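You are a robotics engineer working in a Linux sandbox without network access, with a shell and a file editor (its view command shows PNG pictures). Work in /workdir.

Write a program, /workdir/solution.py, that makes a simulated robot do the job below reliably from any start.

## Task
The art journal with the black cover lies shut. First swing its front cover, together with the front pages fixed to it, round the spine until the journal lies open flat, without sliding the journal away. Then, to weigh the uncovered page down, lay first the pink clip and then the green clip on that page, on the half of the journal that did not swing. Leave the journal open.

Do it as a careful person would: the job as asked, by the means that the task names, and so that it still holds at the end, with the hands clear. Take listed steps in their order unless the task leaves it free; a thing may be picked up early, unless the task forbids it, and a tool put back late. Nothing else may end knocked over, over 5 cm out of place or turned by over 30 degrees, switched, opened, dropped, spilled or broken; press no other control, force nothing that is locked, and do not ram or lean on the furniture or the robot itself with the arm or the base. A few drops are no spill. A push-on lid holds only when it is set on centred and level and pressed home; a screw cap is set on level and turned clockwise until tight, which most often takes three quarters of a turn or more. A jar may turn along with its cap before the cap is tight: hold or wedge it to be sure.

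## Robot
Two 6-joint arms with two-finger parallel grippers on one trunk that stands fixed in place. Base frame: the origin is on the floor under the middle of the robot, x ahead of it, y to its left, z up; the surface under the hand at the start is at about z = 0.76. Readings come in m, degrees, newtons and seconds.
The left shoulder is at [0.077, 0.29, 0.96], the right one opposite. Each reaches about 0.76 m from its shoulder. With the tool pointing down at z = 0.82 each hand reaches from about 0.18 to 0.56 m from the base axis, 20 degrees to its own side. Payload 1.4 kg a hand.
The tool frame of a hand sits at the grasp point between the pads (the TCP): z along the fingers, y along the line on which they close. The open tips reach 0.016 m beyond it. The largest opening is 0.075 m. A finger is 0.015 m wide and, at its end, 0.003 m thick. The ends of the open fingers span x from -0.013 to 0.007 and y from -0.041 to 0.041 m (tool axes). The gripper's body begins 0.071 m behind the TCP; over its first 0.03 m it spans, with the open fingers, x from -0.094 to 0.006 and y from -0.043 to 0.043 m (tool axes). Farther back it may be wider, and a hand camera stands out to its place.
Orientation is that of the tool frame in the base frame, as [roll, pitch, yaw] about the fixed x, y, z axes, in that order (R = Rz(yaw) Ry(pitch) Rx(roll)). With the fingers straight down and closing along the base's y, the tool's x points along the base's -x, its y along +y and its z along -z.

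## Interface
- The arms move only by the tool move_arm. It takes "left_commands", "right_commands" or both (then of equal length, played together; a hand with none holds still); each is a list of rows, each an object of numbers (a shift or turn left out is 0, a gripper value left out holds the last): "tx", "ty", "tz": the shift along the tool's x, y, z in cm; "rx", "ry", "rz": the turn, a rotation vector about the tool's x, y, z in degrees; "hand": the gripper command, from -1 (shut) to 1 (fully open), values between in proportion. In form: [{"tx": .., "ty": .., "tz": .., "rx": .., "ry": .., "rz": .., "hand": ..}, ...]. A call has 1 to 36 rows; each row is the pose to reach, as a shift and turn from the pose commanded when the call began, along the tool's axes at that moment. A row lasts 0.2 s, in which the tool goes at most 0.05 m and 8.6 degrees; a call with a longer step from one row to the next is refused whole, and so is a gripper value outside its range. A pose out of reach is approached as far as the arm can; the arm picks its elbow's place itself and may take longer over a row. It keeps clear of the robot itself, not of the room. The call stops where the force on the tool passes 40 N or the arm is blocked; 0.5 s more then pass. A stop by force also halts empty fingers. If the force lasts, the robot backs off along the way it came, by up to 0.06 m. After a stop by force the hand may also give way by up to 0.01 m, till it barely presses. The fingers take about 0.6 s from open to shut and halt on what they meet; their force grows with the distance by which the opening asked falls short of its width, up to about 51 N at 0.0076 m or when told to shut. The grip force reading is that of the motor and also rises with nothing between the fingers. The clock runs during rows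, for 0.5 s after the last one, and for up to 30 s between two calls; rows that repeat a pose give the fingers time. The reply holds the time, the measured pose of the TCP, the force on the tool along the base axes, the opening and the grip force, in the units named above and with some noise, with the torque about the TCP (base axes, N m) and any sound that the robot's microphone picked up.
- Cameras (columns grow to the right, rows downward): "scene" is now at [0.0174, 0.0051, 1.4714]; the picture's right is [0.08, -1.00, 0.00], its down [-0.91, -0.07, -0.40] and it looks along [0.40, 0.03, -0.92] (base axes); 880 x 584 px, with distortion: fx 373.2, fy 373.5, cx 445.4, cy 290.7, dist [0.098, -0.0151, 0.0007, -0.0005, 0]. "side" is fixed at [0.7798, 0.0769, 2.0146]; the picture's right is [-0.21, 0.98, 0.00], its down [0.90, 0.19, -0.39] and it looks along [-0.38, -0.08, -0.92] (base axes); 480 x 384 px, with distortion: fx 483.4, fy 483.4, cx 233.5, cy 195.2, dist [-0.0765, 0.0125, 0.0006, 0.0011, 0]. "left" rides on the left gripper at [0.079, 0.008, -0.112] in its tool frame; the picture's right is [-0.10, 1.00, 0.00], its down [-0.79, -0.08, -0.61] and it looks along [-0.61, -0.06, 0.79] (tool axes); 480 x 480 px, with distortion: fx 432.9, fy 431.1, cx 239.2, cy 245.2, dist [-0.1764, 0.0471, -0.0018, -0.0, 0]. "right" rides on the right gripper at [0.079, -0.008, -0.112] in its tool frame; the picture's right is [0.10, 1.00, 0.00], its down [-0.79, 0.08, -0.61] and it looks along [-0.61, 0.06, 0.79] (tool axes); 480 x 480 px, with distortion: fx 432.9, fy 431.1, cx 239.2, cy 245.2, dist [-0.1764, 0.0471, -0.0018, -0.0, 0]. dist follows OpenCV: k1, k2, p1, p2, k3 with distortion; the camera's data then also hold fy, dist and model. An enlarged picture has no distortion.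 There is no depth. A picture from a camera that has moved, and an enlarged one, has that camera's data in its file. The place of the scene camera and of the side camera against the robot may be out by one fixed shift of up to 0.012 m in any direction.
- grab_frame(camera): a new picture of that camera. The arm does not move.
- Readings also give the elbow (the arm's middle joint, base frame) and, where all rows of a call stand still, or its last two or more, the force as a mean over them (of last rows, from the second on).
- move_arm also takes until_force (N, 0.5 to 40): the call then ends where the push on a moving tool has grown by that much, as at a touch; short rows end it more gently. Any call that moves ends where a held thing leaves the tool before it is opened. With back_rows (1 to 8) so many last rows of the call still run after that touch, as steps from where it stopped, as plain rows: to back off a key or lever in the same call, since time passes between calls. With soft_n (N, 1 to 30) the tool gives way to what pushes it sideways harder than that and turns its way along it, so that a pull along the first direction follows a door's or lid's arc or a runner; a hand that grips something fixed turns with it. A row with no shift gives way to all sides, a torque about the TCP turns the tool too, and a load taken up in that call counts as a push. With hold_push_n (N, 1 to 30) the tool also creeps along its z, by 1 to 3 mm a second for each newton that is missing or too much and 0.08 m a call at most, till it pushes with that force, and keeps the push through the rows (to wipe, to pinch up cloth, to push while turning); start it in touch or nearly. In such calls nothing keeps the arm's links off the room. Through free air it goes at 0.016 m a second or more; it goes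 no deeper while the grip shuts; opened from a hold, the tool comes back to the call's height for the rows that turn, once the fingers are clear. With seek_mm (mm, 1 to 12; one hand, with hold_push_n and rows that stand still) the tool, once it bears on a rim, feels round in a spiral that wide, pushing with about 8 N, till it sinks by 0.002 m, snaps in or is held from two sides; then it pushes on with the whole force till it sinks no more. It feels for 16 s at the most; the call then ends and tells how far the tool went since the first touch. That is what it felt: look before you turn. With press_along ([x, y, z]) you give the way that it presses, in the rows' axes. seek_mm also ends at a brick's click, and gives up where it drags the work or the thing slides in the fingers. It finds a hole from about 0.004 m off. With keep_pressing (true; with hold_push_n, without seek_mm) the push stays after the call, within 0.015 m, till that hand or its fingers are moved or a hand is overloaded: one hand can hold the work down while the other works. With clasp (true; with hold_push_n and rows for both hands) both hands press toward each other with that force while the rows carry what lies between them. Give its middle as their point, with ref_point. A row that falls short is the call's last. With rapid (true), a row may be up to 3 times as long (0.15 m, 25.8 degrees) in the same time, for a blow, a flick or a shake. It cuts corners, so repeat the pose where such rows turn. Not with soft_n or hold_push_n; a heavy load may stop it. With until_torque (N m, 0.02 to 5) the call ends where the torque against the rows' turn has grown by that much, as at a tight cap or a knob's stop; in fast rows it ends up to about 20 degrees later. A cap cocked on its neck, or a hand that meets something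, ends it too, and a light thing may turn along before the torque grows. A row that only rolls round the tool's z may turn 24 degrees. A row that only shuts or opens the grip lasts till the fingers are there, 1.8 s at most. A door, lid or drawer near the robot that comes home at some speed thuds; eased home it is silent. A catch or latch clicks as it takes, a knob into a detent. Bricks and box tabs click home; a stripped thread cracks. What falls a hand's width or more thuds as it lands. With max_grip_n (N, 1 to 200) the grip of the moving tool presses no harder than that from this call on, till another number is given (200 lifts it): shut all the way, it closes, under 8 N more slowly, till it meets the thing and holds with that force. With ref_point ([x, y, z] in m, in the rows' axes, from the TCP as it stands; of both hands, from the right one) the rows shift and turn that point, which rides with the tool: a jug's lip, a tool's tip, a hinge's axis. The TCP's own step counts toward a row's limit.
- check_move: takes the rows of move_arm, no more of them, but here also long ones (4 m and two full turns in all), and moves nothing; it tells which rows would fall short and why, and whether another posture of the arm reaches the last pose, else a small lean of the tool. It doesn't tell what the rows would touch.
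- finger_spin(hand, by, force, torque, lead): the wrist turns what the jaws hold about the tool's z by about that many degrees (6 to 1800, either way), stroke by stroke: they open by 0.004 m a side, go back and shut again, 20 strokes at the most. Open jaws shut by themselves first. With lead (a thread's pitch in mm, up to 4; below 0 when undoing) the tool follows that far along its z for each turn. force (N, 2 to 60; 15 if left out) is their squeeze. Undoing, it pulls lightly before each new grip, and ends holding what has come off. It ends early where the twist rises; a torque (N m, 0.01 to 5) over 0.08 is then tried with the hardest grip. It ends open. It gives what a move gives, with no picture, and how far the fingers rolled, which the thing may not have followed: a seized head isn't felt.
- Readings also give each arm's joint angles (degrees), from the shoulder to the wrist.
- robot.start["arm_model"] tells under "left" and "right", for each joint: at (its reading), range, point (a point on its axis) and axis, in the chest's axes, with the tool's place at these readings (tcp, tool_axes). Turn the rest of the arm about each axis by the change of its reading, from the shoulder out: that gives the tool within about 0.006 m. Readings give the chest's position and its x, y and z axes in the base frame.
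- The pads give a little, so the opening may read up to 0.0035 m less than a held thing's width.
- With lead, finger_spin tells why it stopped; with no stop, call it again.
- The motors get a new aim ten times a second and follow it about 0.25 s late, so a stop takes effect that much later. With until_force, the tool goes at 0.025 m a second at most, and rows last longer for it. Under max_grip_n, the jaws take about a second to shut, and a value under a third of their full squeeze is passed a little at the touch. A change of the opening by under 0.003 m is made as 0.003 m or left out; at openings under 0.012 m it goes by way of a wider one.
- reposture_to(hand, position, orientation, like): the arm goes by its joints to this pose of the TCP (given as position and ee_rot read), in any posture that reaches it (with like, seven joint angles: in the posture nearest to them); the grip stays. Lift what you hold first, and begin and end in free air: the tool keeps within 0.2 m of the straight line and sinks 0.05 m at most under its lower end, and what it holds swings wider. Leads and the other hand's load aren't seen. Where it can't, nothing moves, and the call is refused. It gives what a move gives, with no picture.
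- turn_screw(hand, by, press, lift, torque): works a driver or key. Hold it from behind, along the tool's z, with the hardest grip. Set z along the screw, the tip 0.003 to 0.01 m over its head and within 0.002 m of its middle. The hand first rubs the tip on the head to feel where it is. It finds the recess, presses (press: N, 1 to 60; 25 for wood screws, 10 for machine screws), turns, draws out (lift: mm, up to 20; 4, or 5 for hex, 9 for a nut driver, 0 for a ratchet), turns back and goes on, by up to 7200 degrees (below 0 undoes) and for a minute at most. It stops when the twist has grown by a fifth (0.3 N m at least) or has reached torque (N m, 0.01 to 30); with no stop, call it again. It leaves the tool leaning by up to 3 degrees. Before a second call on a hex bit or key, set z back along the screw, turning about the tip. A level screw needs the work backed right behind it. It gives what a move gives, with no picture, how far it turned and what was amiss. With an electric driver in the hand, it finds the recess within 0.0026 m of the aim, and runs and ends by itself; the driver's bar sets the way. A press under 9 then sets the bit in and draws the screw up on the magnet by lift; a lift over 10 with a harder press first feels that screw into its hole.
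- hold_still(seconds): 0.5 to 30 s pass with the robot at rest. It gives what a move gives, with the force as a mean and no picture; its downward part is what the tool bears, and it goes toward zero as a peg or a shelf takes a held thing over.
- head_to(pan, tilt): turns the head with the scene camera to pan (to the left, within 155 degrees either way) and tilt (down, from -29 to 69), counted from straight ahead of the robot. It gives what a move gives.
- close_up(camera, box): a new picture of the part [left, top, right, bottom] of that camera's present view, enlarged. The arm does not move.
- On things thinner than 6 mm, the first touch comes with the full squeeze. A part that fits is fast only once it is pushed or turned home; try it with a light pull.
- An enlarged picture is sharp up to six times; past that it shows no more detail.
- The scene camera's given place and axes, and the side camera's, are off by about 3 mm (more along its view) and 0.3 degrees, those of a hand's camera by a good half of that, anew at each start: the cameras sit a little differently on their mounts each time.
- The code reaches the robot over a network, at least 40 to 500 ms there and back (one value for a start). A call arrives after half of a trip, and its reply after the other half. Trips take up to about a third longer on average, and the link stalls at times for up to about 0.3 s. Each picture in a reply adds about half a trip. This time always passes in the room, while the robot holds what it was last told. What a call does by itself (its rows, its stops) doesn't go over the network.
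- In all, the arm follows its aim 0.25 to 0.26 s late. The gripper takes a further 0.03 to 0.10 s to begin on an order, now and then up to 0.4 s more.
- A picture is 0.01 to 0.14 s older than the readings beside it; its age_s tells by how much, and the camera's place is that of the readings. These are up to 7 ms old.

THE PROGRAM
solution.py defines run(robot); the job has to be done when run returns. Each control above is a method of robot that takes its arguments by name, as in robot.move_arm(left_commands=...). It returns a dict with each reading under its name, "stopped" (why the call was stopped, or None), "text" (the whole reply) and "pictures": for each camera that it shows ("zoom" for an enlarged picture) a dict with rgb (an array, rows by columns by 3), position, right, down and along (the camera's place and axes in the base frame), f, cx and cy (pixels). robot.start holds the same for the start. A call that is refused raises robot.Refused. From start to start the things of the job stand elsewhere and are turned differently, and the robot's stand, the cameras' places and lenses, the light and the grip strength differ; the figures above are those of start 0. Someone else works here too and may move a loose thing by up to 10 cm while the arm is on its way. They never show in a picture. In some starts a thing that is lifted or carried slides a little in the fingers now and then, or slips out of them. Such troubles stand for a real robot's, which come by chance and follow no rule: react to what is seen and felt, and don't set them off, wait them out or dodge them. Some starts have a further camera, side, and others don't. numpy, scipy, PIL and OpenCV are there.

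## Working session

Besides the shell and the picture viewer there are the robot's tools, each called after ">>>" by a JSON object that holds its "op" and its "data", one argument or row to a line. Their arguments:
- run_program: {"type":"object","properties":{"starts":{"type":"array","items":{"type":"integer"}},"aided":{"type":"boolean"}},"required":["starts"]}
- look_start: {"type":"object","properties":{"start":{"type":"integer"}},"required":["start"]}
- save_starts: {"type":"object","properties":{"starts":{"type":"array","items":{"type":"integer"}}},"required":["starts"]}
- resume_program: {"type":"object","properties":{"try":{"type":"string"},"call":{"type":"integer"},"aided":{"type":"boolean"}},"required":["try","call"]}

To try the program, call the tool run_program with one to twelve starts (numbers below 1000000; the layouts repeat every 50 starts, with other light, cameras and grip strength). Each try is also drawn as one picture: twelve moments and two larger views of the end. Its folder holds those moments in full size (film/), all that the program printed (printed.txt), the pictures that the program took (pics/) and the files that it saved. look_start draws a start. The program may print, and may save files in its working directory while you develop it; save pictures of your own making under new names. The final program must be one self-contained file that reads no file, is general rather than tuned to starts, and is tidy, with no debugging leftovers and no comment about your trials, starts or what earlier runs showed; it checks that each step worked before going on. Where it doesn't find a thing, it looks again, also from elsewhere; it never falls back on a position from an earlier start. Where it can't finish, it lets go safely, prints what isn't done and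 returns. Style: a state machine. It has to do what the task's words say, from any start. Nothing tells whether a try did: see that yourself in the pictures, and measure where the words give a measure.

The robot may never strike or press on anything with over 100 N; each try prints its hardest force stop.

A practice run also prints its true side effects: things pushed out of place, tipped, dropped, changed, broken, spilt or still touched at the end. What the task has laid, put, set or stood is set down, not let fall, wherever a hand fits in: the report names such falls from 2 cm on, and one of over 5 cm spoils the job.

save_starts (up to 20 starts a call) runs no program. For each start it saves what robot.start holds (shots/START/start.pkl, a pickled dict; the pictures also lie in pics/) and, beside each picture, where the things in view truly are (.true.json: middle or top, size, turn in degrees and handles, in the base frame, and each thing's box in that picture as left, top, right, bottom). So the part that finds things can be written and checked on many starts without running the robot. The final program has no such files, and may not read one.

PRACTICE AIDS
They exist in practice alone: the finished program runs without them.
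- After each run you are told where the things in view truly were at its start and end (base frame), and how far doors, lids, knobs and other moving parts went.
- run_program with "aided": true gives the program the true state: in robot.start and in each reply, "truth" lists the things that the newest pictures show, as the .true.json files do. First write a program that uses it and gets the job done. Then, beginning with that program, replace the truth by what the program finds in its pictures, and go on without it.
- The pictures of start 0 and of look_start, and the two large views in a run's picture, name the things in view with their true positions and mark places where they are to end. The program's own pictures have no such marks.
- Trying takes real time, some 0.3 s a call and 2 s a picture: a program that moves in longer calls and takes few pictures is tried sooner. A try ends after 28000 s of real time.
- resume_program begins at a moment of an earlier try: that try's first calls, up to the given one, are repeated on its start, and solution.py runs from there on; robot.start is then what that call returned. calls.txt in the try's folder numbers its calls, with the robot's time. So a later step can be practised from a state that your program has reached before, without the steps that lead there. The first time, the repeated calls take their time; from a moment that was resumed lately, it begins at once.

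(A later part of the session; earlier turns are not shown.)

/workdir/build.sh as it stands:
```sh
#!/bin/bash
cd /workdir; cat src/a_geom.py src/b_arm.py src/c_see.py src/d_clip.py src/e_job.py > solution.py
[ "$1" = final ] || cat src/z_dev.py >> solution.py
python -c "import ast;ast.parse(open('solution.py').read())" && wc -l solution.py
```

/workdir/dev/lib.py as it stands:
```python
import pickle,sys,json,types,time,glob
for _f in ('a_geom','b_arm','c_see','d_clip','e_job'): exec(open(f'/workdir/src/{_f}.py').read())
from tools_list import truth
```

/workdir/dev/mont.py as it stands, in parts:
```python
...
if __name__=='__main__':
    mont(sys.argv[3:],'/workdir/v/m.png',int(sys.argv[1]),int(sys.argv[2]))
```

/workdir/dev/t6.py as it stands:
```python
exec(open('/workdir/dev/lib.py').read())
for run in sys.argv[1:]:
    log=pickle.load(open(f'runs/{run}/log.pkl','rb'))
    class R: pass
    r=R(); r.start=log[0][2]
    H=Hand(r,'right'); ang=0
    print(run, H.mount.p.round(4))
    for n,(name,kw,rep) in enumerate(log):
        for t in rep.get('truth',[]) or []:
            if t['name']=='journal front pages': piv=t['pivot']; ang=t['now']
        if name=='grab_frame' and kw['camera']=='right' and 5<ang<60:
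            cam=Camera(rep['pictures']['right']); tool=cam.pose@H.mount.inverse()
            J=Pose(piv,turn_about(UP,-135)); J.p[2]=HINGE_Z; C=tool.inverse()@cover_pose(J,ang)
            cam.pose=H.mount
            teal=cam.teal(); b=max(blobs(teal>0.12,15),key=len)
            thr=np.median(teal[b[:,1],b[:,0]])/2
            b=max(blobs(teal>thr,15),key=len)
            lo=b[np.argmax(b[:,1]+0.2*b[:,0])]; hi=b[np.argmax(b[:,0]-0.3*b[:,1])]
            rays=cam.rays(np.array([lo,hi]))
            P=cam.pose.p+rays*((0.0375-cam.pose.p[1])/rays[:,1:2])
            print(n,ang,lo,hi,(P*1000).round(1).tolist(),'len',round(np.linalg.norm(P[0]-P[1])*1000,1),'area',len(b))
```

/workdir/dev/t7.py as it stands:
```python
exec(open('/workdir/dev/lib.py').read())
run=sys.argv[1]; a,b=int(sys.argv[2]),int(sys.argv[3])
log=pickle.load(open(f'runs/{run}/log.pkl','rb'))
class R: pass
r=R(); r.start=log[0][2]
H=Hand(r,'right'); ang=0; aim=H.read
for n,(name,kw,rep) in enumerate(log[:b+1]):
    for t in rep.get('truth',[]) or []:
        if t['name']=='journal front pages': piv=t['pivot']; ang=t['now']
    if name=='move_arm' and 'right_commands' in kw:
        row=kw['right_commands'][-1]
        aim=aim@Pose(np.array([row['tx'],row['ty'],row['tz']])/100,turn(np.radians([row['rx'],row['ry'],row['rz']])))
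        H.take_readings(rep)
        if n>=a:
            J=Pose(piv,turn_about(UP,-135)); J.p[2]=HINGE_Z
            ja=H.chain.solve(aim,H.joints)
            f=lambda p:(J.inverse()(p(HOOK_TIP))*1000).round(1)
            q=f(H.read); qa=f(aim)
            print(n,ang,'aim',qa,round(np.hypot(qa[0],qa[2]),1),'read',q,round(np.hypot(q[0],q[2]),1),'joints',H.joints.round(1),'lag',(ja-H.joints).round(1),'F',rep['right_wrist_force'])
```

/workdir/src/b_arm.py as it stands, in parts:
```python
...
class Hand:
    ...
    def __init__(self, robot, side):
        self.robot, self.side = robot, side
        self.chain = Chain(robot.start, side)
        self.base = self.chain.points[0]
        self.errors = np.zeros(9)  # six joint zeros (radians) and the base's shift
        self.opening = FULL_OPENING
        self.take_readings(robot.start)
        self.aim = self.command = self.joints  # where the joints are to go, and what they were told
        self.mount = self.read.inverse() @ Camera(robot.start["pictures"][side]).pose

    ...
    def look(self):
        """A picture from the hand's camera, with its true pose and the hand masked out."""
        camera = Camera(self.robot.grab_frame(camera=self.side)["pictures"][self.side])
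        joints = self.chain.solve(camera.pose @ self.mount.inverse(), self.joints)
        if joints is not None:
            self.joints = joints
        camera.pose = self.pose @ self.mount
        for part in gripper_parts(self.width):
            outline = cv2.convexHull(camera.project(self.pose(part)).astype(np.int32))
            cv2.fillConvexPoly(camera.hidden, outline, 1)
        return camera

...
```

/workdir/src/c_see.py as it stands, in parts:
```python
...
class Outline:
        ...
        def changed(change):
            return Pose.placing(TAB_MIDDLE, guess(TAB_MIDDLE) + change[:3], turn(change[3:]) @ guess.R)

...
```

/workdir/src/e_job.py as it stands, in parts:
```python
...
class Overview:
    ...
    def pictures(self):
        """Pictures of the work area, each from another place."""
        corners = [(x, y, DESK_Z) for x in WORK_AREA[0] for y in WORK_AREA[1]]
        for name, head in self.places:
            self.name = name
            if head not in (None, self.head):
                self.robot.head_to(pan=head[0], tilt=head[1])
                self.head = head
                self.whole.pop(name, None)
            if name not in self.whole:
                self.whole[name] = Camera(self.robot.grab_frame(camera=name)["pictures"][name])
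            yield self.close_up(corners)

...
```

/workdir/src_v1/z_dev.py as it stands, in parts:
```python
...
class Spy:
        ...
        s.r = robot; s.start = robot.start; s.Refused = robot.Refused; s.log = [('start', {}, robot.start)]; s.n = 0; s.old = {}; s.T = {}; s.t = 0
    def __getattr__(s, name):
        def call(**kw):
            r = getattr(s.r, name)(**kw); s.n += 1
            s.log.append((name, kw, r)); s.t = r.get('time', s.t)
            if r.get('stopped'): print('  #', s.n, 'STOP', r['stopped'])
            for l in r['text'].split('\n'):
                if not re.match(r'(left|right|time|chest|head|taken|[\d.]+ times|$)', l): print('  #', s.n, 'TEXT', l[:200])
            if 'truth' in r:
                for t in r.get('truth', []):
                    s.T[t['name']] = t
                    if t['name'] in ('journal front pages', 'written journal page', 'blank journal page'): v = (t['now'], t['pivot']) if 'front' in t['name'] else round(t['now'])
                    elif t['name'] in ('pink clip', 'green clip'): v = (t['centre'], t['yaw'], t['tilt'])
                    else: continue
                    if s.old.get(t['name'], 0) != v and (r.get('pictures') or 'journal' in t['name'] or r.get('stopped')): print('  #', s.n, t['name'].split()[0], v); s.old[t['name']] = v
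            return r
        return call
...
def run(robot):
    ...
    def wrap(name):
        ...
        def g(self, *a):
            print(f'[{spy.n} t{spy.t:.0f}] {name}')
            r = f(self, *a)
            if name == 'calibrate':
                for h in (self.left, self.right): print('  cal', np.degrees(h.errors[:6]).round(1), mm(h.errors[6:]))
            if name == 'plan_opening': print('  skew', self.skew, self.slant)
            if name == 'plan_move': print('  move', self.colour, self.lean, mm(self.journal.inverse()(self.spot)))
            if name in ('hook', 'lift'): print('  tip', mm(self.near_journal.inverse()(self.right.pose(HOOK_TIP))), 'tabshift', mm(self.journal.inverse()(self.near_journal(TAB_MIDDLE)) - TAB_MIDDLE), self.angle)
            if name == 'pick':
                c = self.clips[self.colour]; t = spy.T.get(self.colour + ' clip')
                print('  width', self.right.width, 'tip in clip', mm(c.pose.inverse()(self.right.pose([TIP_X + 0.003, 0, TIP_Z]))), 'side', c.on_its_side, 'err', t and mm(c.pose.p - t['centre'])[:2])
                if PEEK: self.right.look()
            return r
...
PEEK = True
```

View /workdir/runs/012_start22/film.png

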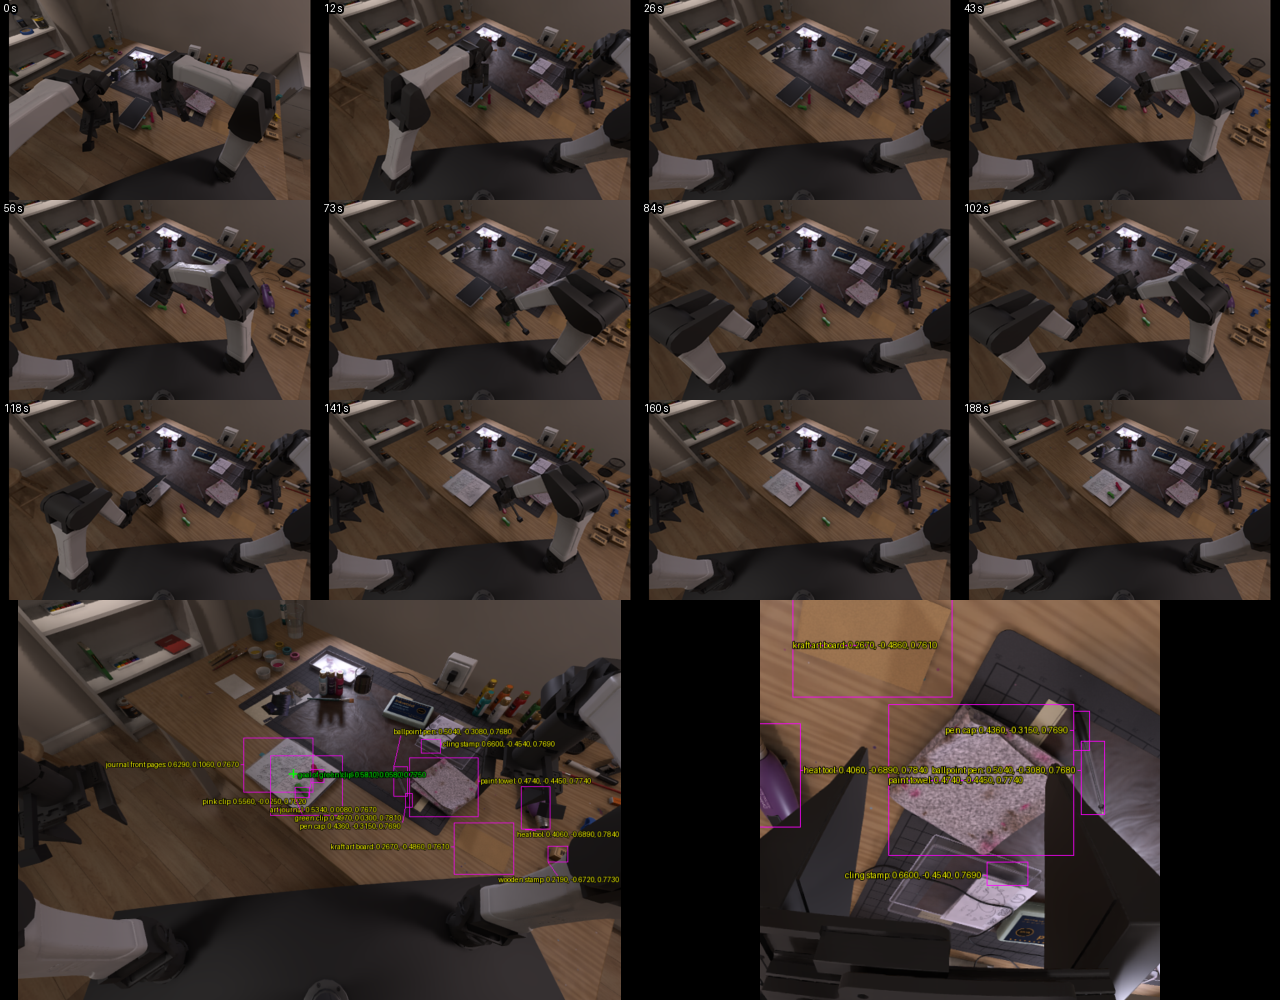

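```bash
cd /workdir; python dev/t7.py 012_start1 20 34; python dev/t7.py 012_start13 20 33; python dev/t6.py 012_start1 012_start13 012_start22
```

```text
20 -0.0 aim [169.4 -16.9  45.3] 175.4 read [168.4 -14.1  50.2] 175.7 joints [ 29.4  31.  113.4 -13.3  77.9 -94.9] lag [ 0.2  0.4  0.4 -0.5 -0.3 -0.6] F [-3.6, -3.4, 2.6]
22 -0.0 aim [173.2 -12.3   0.8] 173.2 read [170.4 -12.5   5.6] 170.5 joints [ 28.9  37.7 115.4 -21.6  76.9 -96.2] lag [-0.2  0.4  0.5 -0.7 -0.2 -0.1] F [-1.6, -0.7, 3.6]
23 -0.0 aim [174.  -10.3 -13.3] 174.5 read [170.7 -11.3  -8. ] 170.9 joints [ 28.9  40.1 115.9 -24.9  77.2 -96. ] lag [-0.2  0.5  0.3 -0.4  0.2  0.4] F [2.2, 1.2, 1.1]
25 -0.0 aim [150.  -10.  -10.3] 150.4 read [149.4  -8.1  -6.1] 149.5 joints [ 29.3  42.8 110.  -22.3  77.6 -95.5] lag [ 0.3  0.5 -0.6  0.9  0.5  0.4] F [-3.5, -2.8, 1.1]
26 -0.0 aim [153.3 -11.   -5.8] 153.4 read [151.6  -9.6  -7.8] 151.8 joints [ 29.4  42.7 110.4 -22.1  77.7 -95.4] lag [ 0.2 -0.6  0.1  1.   0.5  0.3] F [2.3, 1.0, -1.7]
27 0.0 aim [144.8  -9.2  12.7] 145.4 read [153.2 -10.   -1.7] 153.2 joints [ 29.5  41.5 109.  -17.9  78.  -95.2] lag [ 0.2 -1.1 -0.7 -0.   0.2  0.2] F [-0.1, -1.2, -3.6]
28 7.0 aim [136.9 -10.9  37.5] 141.9 read [149.9 -11.3  17. ] 150.9 joints [ 29.7  39.2 107.7 -14.5  77.9 -95.2] lag [ 0.2 -1.3 -0.7 -1.2 -0.5 -0.4] F [1.8, 0.9, -3.8]
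29 19.9 aim [129.6  -7.4  64.7] 144.9 read [138.4  -9.   47.9] 146.5 joints [ 29.3  36.6 105.2 -11.3  76.2 -96.8] lag [-0.1 -1.  -0.7 -0.7 -0.6 -0.4] F [-2.1, -0.9, -2.7]
31 29.0 aim [120.3  -9.9  83.5] 146.4 read [127.3 -10.4  69.3] 144.9 joints [ 28.9  35.8 100.1  -4.3  73.3 -99.7] lag [-0.  -0.9 -0.6 -0.5 -0.6 -0.4] F [4.8, 3.0, -2.9]
32 37.4 aim [112.4 -12.4  90. ] 144.0 read [115.3 -12.5  87.3] 144.6 joints [  28.5   36.    95.2    0.9   70.1 -102.5] lag [-0.1  0.2 -1.   0.7 -0.6 -0.3] F [-4.6, -1.1, -0.7]
33 47.1 aim [ 98.2 -13.2 107.2] 145.4 read [100.7 -13.1 107.1] 147.0 joints [  28.3   37.6   86.6    9.7   67.9 -104.7] lag [-0.1  0.4 -0.4 -0.3 -0.4 -0.2] F [-5.5, -2.3, -1.0]
20 -0.0 aim [167.  -18.1  56.1] 176.2 read [166.  -15.7  60.2] 176.6 joints [ 40.6  13.6 140.8 -26.3  98.8 -81.1] lag [ 0.4  0.6  0.4 -0.7  0.2  0.1] F [0.3, 1.2, 2.6]
22 -0.0 aim [165.3 -17.3  12. ] 165.7 read [163.  -15.4  15. ] 163.7 joints [ 40.2  24.2 142.1 -38.2  98.  -81.2] lag [ 0.3  0.4  0.5 -0.7  0.2 -0.1] F [-0.2, 0.9, 2.4]
23 -0.0 aim [164.9 -20.1  -1. ] 164.9 read [163.3 -19.    2.3] 163.3 joints [ 41.2  27.7 142.8 -43.   99.2 -80.8] lag [ 0.2  0.5  0.1 -0.2  0.1  0.2] F [1.6, -0.4, 3.0]
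25 -0.0 aim [142.2 -17.6   0.6] 142.2 read [145.1 -17.2   2. ] 145.1 joints [ 40.8  29.7 137.5 -39.1  98.5 -80.6] lag [ 0.   0.6 -0.8  0.3 -0.1  0.1] F [-2.5, -2.9, 1.3]
26 2.6 aim [134.5 -18.1  24.2] 136.7 read [145.1 -17.5  10.6] 145.5 joints [ 41.   27.5 136.2 -34.2  99.  -80.6] lag [ 0.3 -1.  -0.6 -1.1  0.5  0.2] F [-1.7, -0.2, -3.9]
27 11.0 aim [129.3 -18.3  47.2] 137.6 read [141.  -17.4  32.8] 144.8 joints [ 41.2  23.8 135.8 -31.8  99.4 -80.6] lag [ 0.3 -0.9 -1.1 -0.7  0.2  0.2] F [-1.3, -1.6, -2.6]
28 20.8 aim [122.1 -19.2  69.3] 140.4 read [131.9 -18.3  58.7] 144.4 joints [ 39.9  19.4 134.  -26.6  94.6 -84.4] lag [ 0.1 -0.4 -1.  -0.7 -0.3 -0.1] F [-0.6, 0.6, -3.7]
30 28.0 aim [113.7 -20.8  88.6] 144.1 read [122.1 -21.   76.4] 144.0 joints [ 38.   17.  131.  -20.4  87.4 -90.5] lag [-0.3 -0.7 -0.8 -0.4 -1.2 -0.6] F [-1.7, -0.3, -3.8]
31 37.7 aim [103.1 -22.9 109.8] 150.6 read [108.1 -22.9  98.6] 146.3 joints [ 35.3  15.1 127.2 -14.5  78.  -98. ] lag [ 0.  -0.9 -0.7  0.2 -0.2 -0.2] F [-0.9, 0.3, -3.4]
32 46.7 aim [ 91.2 -25.1 117.1] 148.4 read [ 94.9 -24.3 116. ] 149.9 joints [  34.1   15.2  121.1   -6.5   73.3 -102.9] lag [ 0.1  0.4 -0.5 -0.3 -0.2 -0.2] F [-4.0, -2.9, -0.7]
012_start1 [ 0.0792 -0.0088 -0.112 ]
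30 20.0 [352 250] [365 212] [[-5.1, 37.5, -0.1], [10.5, 37.5, -0.7]] len 15.7 area 1683
34 47.1 [348 233] [361 168] [[-4.0, 37.5, 8.1], [18.4, 37.5, 13.7]] len 23.2 area 940
39 41.7 [345 161] [357 127] [[11.7, 37.5, 32.2], [26.8, 37.5, 28.6]] len 15.5 area 556
012_start13 [ 0.0799 -0.0083 -0.1118]
29 20.8 [349 245] [354 203] [[-5.1, 37.5, 3.0], [7.4, 37.5, 10.0]] len 14.3 area 1540
33 46.7 [343 227] [357 159] [[-5.2, 37.5, 13.7], [19.4, 37.5, 18.9]] len 25.2 area 912
38 40.7 [349 157] [360 122] [[15.8, 37.5, 27.8], [30.0, 37.5, 25.8]] len 14.4 area 577
012_start22 [ 0.0804 -0.0071 -0.1121]
68 20.1 [354 246] [367 206] [[0.2, 37.5, -3.8], [15.6, 37.5, -4.0]] len 15.4 area 1810
72 47.9 [344 227] [360 156] [[-2.2, 37.5, 10.1], [23.4, 37.5, 14.1]] len 25.9 area 922
77 40.7 [360 154] [374 124] [[23.8, 37.5, 14.6], [36.4, 37.5, 9.5]] len 13.5 area 644
```

```bash
cd /workdir; python - <<'EOF'
p='src/z_dev.py'; s=open(p).read()
s=s.replace("            if name == 'pick':","            if name == 'lift' and PEEK: self.left.look()\n            if name == 'pick':")
s=s.replace("if s.old.get(t['name'], 0) != v and","if s.changed(t['name'], v) and")
s=s.replace("    def __getattr__(s, name):","""    def changed(s, name, v):
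        o = s.old.get(name)
        if o is None: return True
        if 'clip' in name: return np.linalg.norm(np.subtract(o[0], v[0])) > 0.004 or abs(o[1] - v[1]) > 6 or abs(o[2] - v[2]) > 4
        if 'front' in name: return abs(o[0] - v[0]) > 2 or np.linalg.norm(np.subtract(o[1], v[1])) > 0.002
        return o != v
    def __getattr__(s, name):""")
s=s.replace("                    else: continue\n","                    else: continue\n                    if v == 0 and t['name'] not in s.old: continue\n")
open(p,'w').write(s)
EOF
./build.sh
```

```text
1176 solution.py
```

>>> {"op": "run_program", "data": {
  "starts": [5,29,6,2],
  "aided": true
}}

```text
start 5: the program ran to its end; ended at 144 s after 89 calls; force stops 0; side effects: none; picture: runs/013_start5/film.png
truly, at the start (base frame, m): journal front pages middle [0.496, 0.044, 0.777], turned to -0.0 degrees (shut 0.0, open 183.0); pink clip middle [0.407, -0.148, 0.768], turned 144.0 degrees; art journal middle [0.498, 0.042, 0.767], turned -135.0 degrees; green clip middle [0.351, -0.151, 0.768], turned -42.0 degrees; green clip jaw middle [0.353, -0.153, 0.778], turned to -0.0 degrees (shut 0.0, open 34.0); pink clip jaw middle [0.405, -0.146, 0.778], turned to -0.0 degrees (shut 0.0, open 34.0); pen cap middle [0.401, -0.28, 0.769], turned -175.0 degrees; ballpoint pen middle [0.469, -0.272, 0.768], turned -175.0 degrees; written journal page middle [0.497, 0.045, 0.773], turned to -0.0 degrees (shut 0.0, open 181.0); blank journal page middle [0.497, 0.045, 0.773], turned to -0.0 degrees (shut 0.0, open 181.0); paint towel middle [0.439, -0.409, 0.774], its own corners [[0.47, -0.301, 0.766], [0.459, -0.304, 0.772], [0.449, -0.296, 0.776], [0.474, -0.307, 0.783]], 27%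 lying open; kraft art board middle [0.231, -0.45, 0.761], turned -42.0 degrees
truly, at the end (base frame, m): journal front pages middle [0.592, 0.141, 0.767], turned to 182.1 degrees (shut 0.0, open 183.0); pink clip middle [0.515, 0.006, 0.782], turned -146.0 degrees; art journal middle [0.498, 0.043, 0.767], turned -135.0 degrees; green clip middle [0.457, 0.061, 0.781], turned 42.0 degrees; kraft art board middle [0.231, -0.45, 0.761], turned -42.0 degrees; paint towel middle [0.439, -0.409, 0.774], its own corners [[0.47, -0.301, 0.766], [0.459, -0.304, 0.772], [0.449, -0.296, 0.776], [0.474, -0.307, 0.783]], 27% lying open; pen cap middle [0.401, -0.28, 0.769], turned -175.0 degrees; ballpoint pen middle [0.469, -0.272, 0.768], turned -175.0 degrees; heat tool switch middle [0.396, -0.662, 0.812], slid to 0.0 (shut 0.0, open 0.012); heat tool middle [0.371, -0.654, 0.784], turned 163.0 degrees; wooden stamp middle [0.184, -0.636, 0.773], turned -131.0 degrees; cling stamp middle [0.624, -0.418, 0.769], turned -135.0 degrees; stamp case lid middle [0.643, -0.502, 0.784], turned to -0.0 degrees (shut 0.0, open 175.0); stamp case middle [0.644, -0.502, 0.773], turned -136.0 degrees; heart stamp set middle [0.664, -0.473, 0.789], turned -133.0 degrees; green clip jaw middle [0.459, 0.063, 0.791], turned to -0.0 degrees (shut 0.0, open 34.0)
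truly, parts that move: journal front pages turns from 0 (shut) to 183 (open) degrees: -0 at the start, -0 to 182.1 on the way, 182.1 at the end; green clip jaw turns from 0 (shut) to 34 (open) degrees: -0 at the start, -0 to -0 on the way, -0 at the end; pink clip jaw turns from 0 (shut) to 34 (open) degrees: -0 at the start, -0 to -0 on the way, -0 at the end; written journal page turns from 0 (shut) to 181 (open) degrees: -0 at the start, -0 to -0 on the way, -0 at the end; blank journal page turns from 0 (shut) to 181 (open) degrees: -0 at the start, -0 to -0 on the way, -0 at the end; stamp case lid turns from 0 (shut) to 175 (open) degrees: -0 at the start, -0 to -0 on the way, -0 at the end; heat tool switch slides from 0 (shut) to 12 (open) mm: 0 at the start, 0 to 0 on the way, 0 at the end
[0 t0] survey
  # 1 journal (-0.0, [0.544, 0.092, 0.774])
  # 4 pink ([0.407, -0.148, 0.768], 144.0, 0)
  # 4 green ([0.351, -0.151, 0.768], -42.0, 0)
[6 t6] calibrate
  cal [-1.   0.6 -0.3  4.   0.5 -1.4] [ 8.6 -7.8  1.8]
  cal [-0.5  0.3  0.2  2.8 -0.7 -3.5] [ 7.5 -0.1  0.8]
[18 t25] plan_opening
  skew 0 31
[18 t25] hook
  tip [144.4 -11.7  -7.6] tabshift [ 2.1 -1.8  2.6] None
[26 t42] lift
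  # 28 journal (11.1, [0.545, 0.093, 0.774])
  # 29 journal (20.9, [0.545, 0.093, 0.774])
  # 31 journal (29.0, [0.545, 0.093, 0.774])
  # 32 journal (37.7, [0.545, 0.093, 0.774])
  # 33 journal (49.4, [0.545, 0.093, 0.774])
  tip [ 88.  -15.6 108.8] tabshift [ 2.1 -1.8  2.6] 50
[35 t50] take_over
  # 39 journal (41.3, [0.545, 0.093, 0.774])
[40 t57] lay_open
  # 42 journal (165.0, [0.545, 0.093, 0.774])
  # 43 journal (170.5, [0.545, 0.093, 0.774])
  # 44 journal (182.1, [0.544, 0.093, 0.774])
[45 t75] survey
[47 t78] plan_move
  move pink 15 [82. 40.  0.]
[47 t78] pick
  width 0.0171 tip in clip [2.1 0.6 3.9] side False err [-3.6 -5.4]
[55 t88] carry
  release: width 0.0171 tip z 6.1
  # 60 pink ([0.515, 0.006, 0.783], -146.0, 1)
[62 t100] survey
[64 t105] plan_move
  move green 15 [ 82. -40.   0.]
[64 t105] pick
  # 68 green ([0.323, -0.102, 0.768], -45.0, 0)
Trouble in pick: the green clip is not where it was
[68 t110] put_down
[68 t110] back_off
[70 t114] survey
[72 t116] plan_move
  move green 15 [ 82. -40.   0.]
[72 t116] pick
  width 0.0179 tip in clip [-2.   1.6  3.7] side False err [-5.3 -5.7]
[80 t126] carry
  release: width 0.0179 tip z 3.9
  # 85 green ([0.457, 0.061, 0.781], 42.0, 1)
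[87 t140] survey
The journal is open, both clips are on it.

start 29: the program ran to its end; ended at 235 s after 132 calls; force stops 0; side effects: none; picture: runs/013_start29/film.png
truly, at the start (base frame, m): journal front pages middle [0.567, 0.044, 0.777], turned to -0.0 degrees (shut 0.0, open 183.0); pink clip middle [0.394, -0.102, 0.768], turned 150.0 degrees; art journal middle [0.568, 0.042, 0.767], turned -135.0 degrees; green clip middle [0.446, -0.02, 0.768], turned -31.0 degrees; pink clip jaw middle [0.391, -0.101, 0.778], turned to -0.0 degrees (shut 0.0, open 34.0); green clip jaw middle [0.449, -0.022, 0.778], turned to -0.0 degrees (shut 0.0, open 34.0); pen cap middle [0.471, -0.28, 0.769], turned -175.0 degrees; written journal page middle [0.568, 0.045, 0.773], turned to -0.0 degrees (shut 0.0, open 181.0); blank journal page middle [0.568, 0.045, 0.773], turned to -0.0 degrees (shut 0.0, open 181.0); ballpoint pen middle [0.539, -0.272, 0.768], turned -175.0 degrees
truly, at the end (base frame, m): journal front pages middle [0.663, 0.14, 0.767], turned to 182.1 degrees (shut 0.0, open 183.0); pink clip middle [0.599, 0.013, 0.782], turned 28.0 degrees; art journal middle [0.568, 0.042, 0.767], turned -135.0 degrees; green clip middle [0.531, 0.063, 0.781], turned 37.0 degrees; kraft art board middle [0.302, -0.45, 0.761], turned -42.0 degrees; paint towel middle [0.51, -0.409, 0.774], its own corners [[0.541, -0.301, 0.766], [0.53, -0.304, 0.772], [0.519, -0.296, 0.776], [0.544, -0.306, 0.783]], 27% lying open; pen cap middle [0.471, -0.28, 0.769], turned -175.0 degrees; wooden stamp middle [0.202, -0.583, 0.773], turned -138.0 degrees; wooden stamp middle [0.255, -0.636, 0.773], turned -131.0 degrees; ballpoint pen middle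 [0.539, -0.272, 0.768], turned -175.0 degrees; heat tool middle [0.442, -0.654, 0.784], turned 163.0 degrees; blue clip jaw middle [0.349, -0.766, 0.778], turned to -0.0 degrees (shut 0.0, open 34.0); blue clip middle [0.347, -0.764, 0.768], turned -51.0 degrees
truly, parts that move: journal front pages turns from 0 (shut) to 183 (open) degrees: -0 at the start, -0 to 182.1 on the way, 182.1 at the end; pink clip jaw turns from 0 (shut) to 34 (open) degrees: -0 at the start, -0 to 9.3 on the way, -0 at the end; green clip jaw turns from 0 (shut) to 34 (open) degrees: -0 at the start, -0 to 1.3 on the way, -0 at the end; written journal page turns from 0 (shut) to 181 (open) degrees: -0 at the start, -0 to -0 on the way, -0 at the end; blank journal page turns from 0 (shut) to 181 (open) degrees: -0 at the start, -0 to -0 on the way, -0 at the end; blue clip jaw turns from 0 (shut) to 34 (open) degrees: -0 at the start, -0 to -0 on the way, -0 at the end
[0 t0] survey
  # 1 journal (-0.0, [0.615, 0.092, 0.774])
  # 4 pink ([0.394, -0.102, 0.768], 150.0, 0)
  # 4 green ([0.446, -0.02, 0.768], -31.0, 0)
[6 t7] calibrate
  cal [-0.5  0.4 -0.3  3.5  0.8  1.5] [  5.9 -12.3   2.2]
  cal [-0.9  0.1  0.2  3.9  0.6 -3.3] [ 8.3 -4.8  1. ]
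[18 t28] plan_opening
  skew 0 25
[18 t28] hook
  # 24 green ([0.453, -0.016, 0.768], -31.0, 0)
Trouble in hook: the tab is not where it was
[24 t42] back_off
[28 t49] survey
  # 31 green ([0.448, -0.017, 0.768], -32.0, 0)
[32 t59] calibrate
  cal [-0.5  0.4 -0.4  3.5  0.9  1.5] [  5.7 -12.4   2.1]
  cal [-0.8  0.1  0.2  3.9  0.7 -3.3] [ 7.6 -4.2  1.1]
[44 t81] plan_opening
  skew 0 25
[44 t81] plan_move
  move green 15 [360.   19.9 -13.7]
[44 t81] pick
  width 0.018 tip in clip [-2.7 -0.8  2.6] side False err [ -3.1 -12.1]
[52 t93] carry
  release: width 0.018 tip z -12.2
  # 57 green ([0.379, -0.173, 0.768], 22.0, 1)
[59 t105] survey
[62 t107] plan_opening
  skew 0 25
[62 t107] hook
  tip [146.1 -10.9  -7.6] tabshift [1.7 0.  0.3] None
[69 t123] lift
  # 71 journal (7.4, [0.615, 0.092, 0.774])
  # 72 journal (19.9, [0.616, 0.093, 0.774])
  # 74 journal (27.7, [0.616, 0.093, 0.774])
  # 75 journal (38.9, [0.616, 0.093, 0.774])
  # 76 journal (49.4, [0.616, 0.093, 0.774])
  tip [ 87.5 -14.4 109.6] tabshift [1.7 0.  0.3] 50
[78 t133] take_over
  # 82 journal (43.6, [0.615, 0.093, 0.774])
[83 t140] lay_open
  # 85 journal (166.7, [0.615, 0.093, 0.774])
  # 86 journal (172.9, [0.616, 0.093, 0.774])
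  # 87 journal (182.1, [0.615, 0.093, 0.774])
[88 t158] survey
[90 t162] plan_move
  move pink 30 [82. 40.  0.]
[90 t162] pick
  # 94 pink ([0.315, -0.138, 0.768], 112.0, 0)
Trouble in pick: the pink clip is not where it was
[94 t167] put_down
[94 t167] back_off
[96 t171] survey
[98 t174] plan_move
  move pink 30 [82. 40.  0.]
[98 t174] pick
  width 0.0186 tip in clip [ 0.9 -0.3  2.2] side False err [-9.2 -1.9]
[106 t188] carry
  release: width 0.0155 tip z 15.6
  # 111 pink ([0.599, 0.014, 0.784], 29.0, 4)
[113 t202] survey
[115 t206] plan_move
  move green 27 [ 82. -40.   0.]
[115 t206] pick
  width 0.0177 tip in clip [-1.6 -0.2  4.7] side False err [-4.1 -7.8]
[123 t218] carry
  release: width 0.017 tip z 8.7
  # 128 green ([0.531, 0.063, 0.784], 37.0, 5)
[130 t231] survey
The journal is open, both clips are on it.

start 6: the program ran to its end; ended at 144 s after 91 calls; force stops 0; side effects: none; picture: runs/013_start6/film.png
truly, at the start (base frame, m): journal front pages middle [0.602, 0.009, 0.777], turned to -0.0 degrees (shut 0.0, open 183.0); pink clip middle [0.371, -0.222, 0.768], turned -133.0 degrees; art journal middle [0.604, 0.007, 0.767], turned -135.0 degrees; green clip middle [0.411, -0.085, 0.768], turned 15.0 degrees; pink clip jaw middle [0.368, -0.224, 0.778], turned to -0.0 degrees (shut 0.0, open 34.0); green clip jaw middle [0.414, -0.085, 0.778], turned to -0.0 degrees (shut 0.0, open 34.0); pen cap middle [0.507, -0.315, 0.769], turned -175.0 degrees; ballpoint pen middle [0.575, -0.307, 0.768], turned -175.0 degrees; kraft art board middle [0.337, -0.486, 0.761], turned -42.0 degrees; written journal page middle [0.603, 0.01, 0.773], turned to -0.0 degrees (shut 0.0, open 181.0); blank journal page middle [0.603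, 0.01, 0.773], turned to -0.0 degrees (shut 0.0, open 181.0); paint towel middle [0.545, -0.445, 0.774], its own corners [[0.576, -0.337, 0.766], [0.566, -0.339, 0.772], [0.555, -0.331, 0.776], [0.58, -0.342, 0.783]], 27% lying open
truly, at the end (base frame, m): journal front pages middle [0.698, 0.105, 0.767], turned to 182.1 degrees (shut 0.0, open 183.0); pink clip middle [0.626, -0.032, 0.782], turned -155.0 degrees; art journal middle [0.604, 0.007, 0.767], turned -135.0 degrees; green clip middle [0.569, 0.028, 0.781], turned 32.0 degrees; kraft art board middle [0.337, -0.486, 0.761], turned -42.0 degrees; wooden stamp middle [0.237, -0.619, 0.773], turned -138.0 degrees; pen cap middle [0.507, -0.315, 0.769], turned -175.0 degrees; wooden stamp middle [0.29, -0.672, 0.773], turned -131.0 degrees; paint towel middle [0.545, -0.445, 0.774], its own corners [[0.576, -0.337, 0.766], [0.566, -0.339, 0.772], [0.555, -0.331, 0.776], [0.58, -0.342, 0.783]], 27% lying open; wooden stamp middle [0.223, -0.704, 0.773], turned -129.0 degrees; ballpoint pen middle [0.575, -0.307, 0.768], turned -175.0 degrees; heat tool middle [0.477, -0.689, 0.784], turned 163.0 degrees; wooden stamp middle [0.276, -0.757, 0.773], turned -143.0 degrees
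truly, parts that move: journal front pages turns from 0 (shut) to 183 (open) degrees: -0 at the start, -0 to 182.1 on the way, 182.1 at the end; pink clip jaw turns from 0 (shut) to 34 (open) degrees: -0 at the start, -0 to -0 on the way, -0 at the end; green clip jaw turns from 0 (shut) to 34 (open) degrees: -0 at the start, -0 to -0 on the way, -0 at the end; written journal page turns from 0 (shut) to 181 (open) degrees: -0 at the start, -0 to -0 on the way, -0 at the end; blank journal page turns from 0 (shut) to 181 (open) degrees: -0 at the start, -0 to -0 on the way, -0 at the end
[0 t0] survey
  # 1 journal (-0.0, [0.65, 0.057, 0.774])
  # 4 pink ([0.371, -0.222, 0.768], -133.0, 0)
  # 4 green ([0.411, -0.085, 0.768], 15.0, 0)
[6 t6] calibrate
  cal [-0.2  0.1 -0.2  2.2  3.8 -2.6] [ 8.9 -8.8  1.2]
  cal [ 0.3 -0.  -0.2 -0.2  0.7 -1.2] [7.8 4.1 0.5]
[18 t26] plan_opening
  skew 0 25
[18 t26] hook
  tip [144.7 -11.1  -6.6] tabshift [-2.6  5.7  0.8] None
[28 t43] lift
  # 30 journal (8.6, [0.651, 0.057, 0.774])
  # 31 journal (20.2, [0.651, 0.057, 0.774])
  # 33 journal (29.1, [0.651, 0.057, 0.774])
  # 34 journal (39.8, [0.651, 0.057, 0.774])
  # 35 journal (48.4, [0.651, 0.057, 0.774])
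  tip [ 91.2 -12.6 104.3] tabshift [-2.6  5.7  0.8] 48
[37 t52] take_over
  # 41 journal (40.3, [0.651, 0.057, 0.774])
[42 t59] lay_open
  # 44 journal (165.3, [0.65, 0.057, 0.774])
  # 45 journal (172.2, [0.65, 0.057, 0.774])
  # 46 journal (182.1, [0.65, 0.057, 0.774])
[47 t77] survey
[49 t80] plan_move
  move pink 36 [82. 40.  0.]
[49 t80] pick
  width 0.0157 tip in clip [-3.   0.9  5. ] side False err [9.9 4.7]
[57 t90] carry
  release: width 0.0157 tip z 8.2
  # 62 pink ([0.624, -0.031, 0.782], -154.0, 1)
[64 t102] survey
[66 t106] plan_move
  move green 30 [ 82. -40.   0.]
[66 t106] pick
  # 70 green ([0.42, -0.166, 0.768], 37.0, 0)
Trouble in pick: the green clip is not where it was
[70 t112] put_down
[70 t112] back_off
[72 t115] survey
[74 t118] plan_move
  move green 30 [ 82. -40.   0.]
[74 t118] pick
  width 0.0158 tip in clip [-0.1 -0.4  4.9] side False err [9.6 4.6]
[82 t128] carry
  release: width 0.0158 tip z 7.0
  # 87 green ([0.569, 0.028, 0.781], 32.0, 0)
[89 t140] survey
The journal is open, both clips are on it.

start 2: the program ran to its end; ended at 186 s after 107 calls; force stops 0; side effects: none; picture: runs/013_start2/film.png
truly, at the start (base frame, m): journal front pages middle [0.567, -0.027, 0.777], turned to -0.0 degrees (shut 0.0, open 183.0); pink clip middle [0.438, -0.225, 0.768], turned -52.0 degrees; art journal middle [0.568, -0.029, 0.767], turned -135.0 degrees; green clip middle [0.46, -0.098, 0.768], turned -93.0 degrees; pink clip jaw middle [0.44, -0.227, 0.778], turned to -0.0 degrees (shut 0.0, open 34.0); green clip jaw middle [0.46, -0.101, 0.778], turned to -0.0 degrees (shut 0.0, open 34.0); pen cap middle [0.471, -0.35, 0.769], turned -175.0 degrees; ballpoint pen middle [0.539, -0.343, 0.768], turned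 -175.0 degrees; written journal page middle [0.568, -0.026, 0.773], turned to -0.0 degrees (shut 0.0, open 181.0); blank journal page middle [0.568, -0.026, 0.773], turned to -0.0 degrees (shut 0.0, open 181.0); kraft art board middle [0.302, -0.521, 0.761], turned -42.0 degrees
truly, at the end (base frame, m): journal front pages middle [0.667, 0.072, 0.767], turned to 182.1 degrees (shut 0.0, open 183.0); pink clip middle [0.596, -0.066, 0.782], turned 23.0 degrees; art journal middle [0.572, -0.026, 0.767], turned -135.0 degrees; green clip middle [0.541, -0.008, 0.781], turned -148.0 degrees; kraft art board middle [0.302, -0.521, 0.761], turned -42.0 degrees; pen cap middle [0.471, -0.35, 0.769], turned -175.0 degrees; paint towel middle [0.51, -0.48, 0.774], its own corners [[0.541, -0.372, 0.766], [0.53, -0.375, 0.772], [0.519, -0.367, 0.776], [0.544, -0.377, 0.783]], 27% lying open; ballpoint pen middle [0.539, -0.343, 0.768], turned -175.0 degrees; wooden stamp middle [0.202, -0.654, 0.773], turned -138.0 degrees; wooden stamp middle [0.255, -0.707, 0.773], turned -131.0 degrees; heat tool middle [0.442, -0.725, 0.784], turned 163.0 degrees
truly, parts that move: journal front pages turns from 0 (shut) to 183 (open) degrees: -0 at the start, -0 to 182.1 on the way, 182.1 at the end; pink clip jaw turns from 0 (shut) to 34 (open) degrees: -0 at the start, -0 to -0 on the way, -0 at the end; green clip jaw turns from 0 (shut) to 34 (open) degrees: -0 at the start, -0 to -0 on the way, -0 at the end; written journal page turns from 0 (shut) to 181 (open) degrees: -0 at the start, -0 to -0 on the way, -0 at the end; blank journal page turns from 0 (shut) to 181 (open) degrees: -0 at the start, -0 to -0 on the way, -0 at the end; stamp case lid turns from 0 (shut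) to 175 (open) degrees: -0 at the start, -0 to -0 on the way, -0 at the end
[0 t0] survey
  # 1 journal (-0.0, [0.615, 0.021, 0.774])
  # 4 pink ([0.438, -0.225, 0.768], -52.0, 0)
  # 4 green ([0.46, -0.098, 0.768], -93.0, 0)
[6 t6] calibrate
  cal [-1.4 -0.4  0.4  0.8 -1.1  3.6] [-8.8  0.7  0.1]
  cal [ 0.2 -0.   0.2 -0.1 -1.6 -0.8] [-2.7  2.  -0.1]
[18 t29] plan_opening
  skew None None
[18 t29] plan_move
  move green 15 [300.  -40.1 -11.9]
[18 t29] pick
  width 0.017 tip in clip [ 2.9 -0.8  2.5] side False err [-5.7 10.6]
[26 t43] carry
  release: width 0.017 tip z -11.7
  # 31 green ([0.377, -0.163, 0.768], -156.0, 1)
[33 t56] survey
[36 t58] plan_opening
  skew 0 25
[36 t58] hook
  tip [146.3 -11.7  -8.1] tabshift [-1.9 -3.6  3. ] None
[44 t77] lift
  # 45 journal (2.8, [0.615, 0.022, 0.774])
  # 46 journal (10.2, [0.618, 0.024, 0.774])
  # 47 journal (22.3, [0.619, 0.025, 0.774])
  # 49 journal (29.6, [0.619, 0.025, 0.774])
  # 50 journal (39.0, [0.619, 0.025, 0.774])
  # 51 journal (48.4, [0.619, 0.025, 0.774])
  tip [ 88.6 -10.7 104.5] tabshift [-1.9 -3.6  3. ] 50
[53 t87] take_over
  # 57 journal (40.8, [0.619, 0.024, 0.774])
[58 t94] lay_open
  # 60 journal (167.6, [0.618, 0.025, 0.774])
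  # 61 journal (171.9, [0.619, 0.025, 0.774])
  # 62 journal (182.1, [0.619, 0.025, 0.774])
[63 t113] survey
[65 t117] plan_move
  move pink 27 [82. 40.  0.]
[65 t117] pick
  # 69 pink ([0.393, -0.288, 0.768], -26.0, 0)
Trouble in pick: the pink clip is not where it was
[69 t123] put_down
[69 t123] back_off
[71 t127] survey
[73 t129] plan_move
  move pink 27 [82. 40.  0.]
[73 t129] pick
  width 0.017 tip in clip [0.  0.6 3.7] side False err [-5.1  5.6]
[81 t140] carry
  release: width 0.0166 tip z 6.9
  # 86 pink ([0.596, -0.066, 0.782], 23.0, 1)
[88 t153] survey
[90 t157] plan_move
  move green 21 [ 82. -40.   0.]
[90 t157] pick
  width 0.0166 tip in clip [-0.3 -1.5  3.9] side False err [-5.4  6.8]
[98 t168] carry
  release: width 0.0155 tip z 7.1
  # 103 green ([0.541, -0.008, 0.782], -148.0, 2)
[105 t181] survey
The journal is open, both clips are on it.
```

```bash
cd /workdir; cat > dev/show.py <<'EOF'
import pickle,sys,numpy as np,cv2
from PIL import Image
size=int(sys.argv[2]); cols=int(sys.argv[1]); ims=[]
for spec in sys.argv[3:]:
    run,ns=spec.split(':')
    log=pickle.load(open(f'/workdir/runs/{run}/log.pkl','rb'))
    for n in ns.split(','):
        rng=range(int(n.split('-')[0]),int(n.split('-')[-1])+1)
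        for k in rng:
            if k>=len(log) or log[k][0] not in('grab_frame','close_up'): continue
            for nm,p in log[k][2]['pictures'].items():
                rgb=np.asarray(p['rgb']); s=size/max(rgb.shape[:2])
                c=np.zeros((size,size,3),'uint8'); r=cv2.resize(rgb,None,fx=s,fy=s,interpolation=cv2.INTER_AREA if s<1 else cv2.INTER_CUBIC)[:size,:size]
                c[:r.shape[0],:r.shape[1]]=((r/255.)**0.7*255).astype('uint8')
                cv2.putText(c,f'{run} {k} {nm}',(5,15),0,0.5,(255,255,0)); ims.append(c)
while len(ims)%cols: ims.append(ims[0]*0)
Image.fromarray(np.vstack([np.hstack(ims[i:i+cols]) for i in range(0,len(ims),cols)])).save('/workdir/v/m.png')
EOF
python dev/show.py 4 440 013_start29:21,24,77,78,83,100-111,113-115
```

```text
(no output)
```

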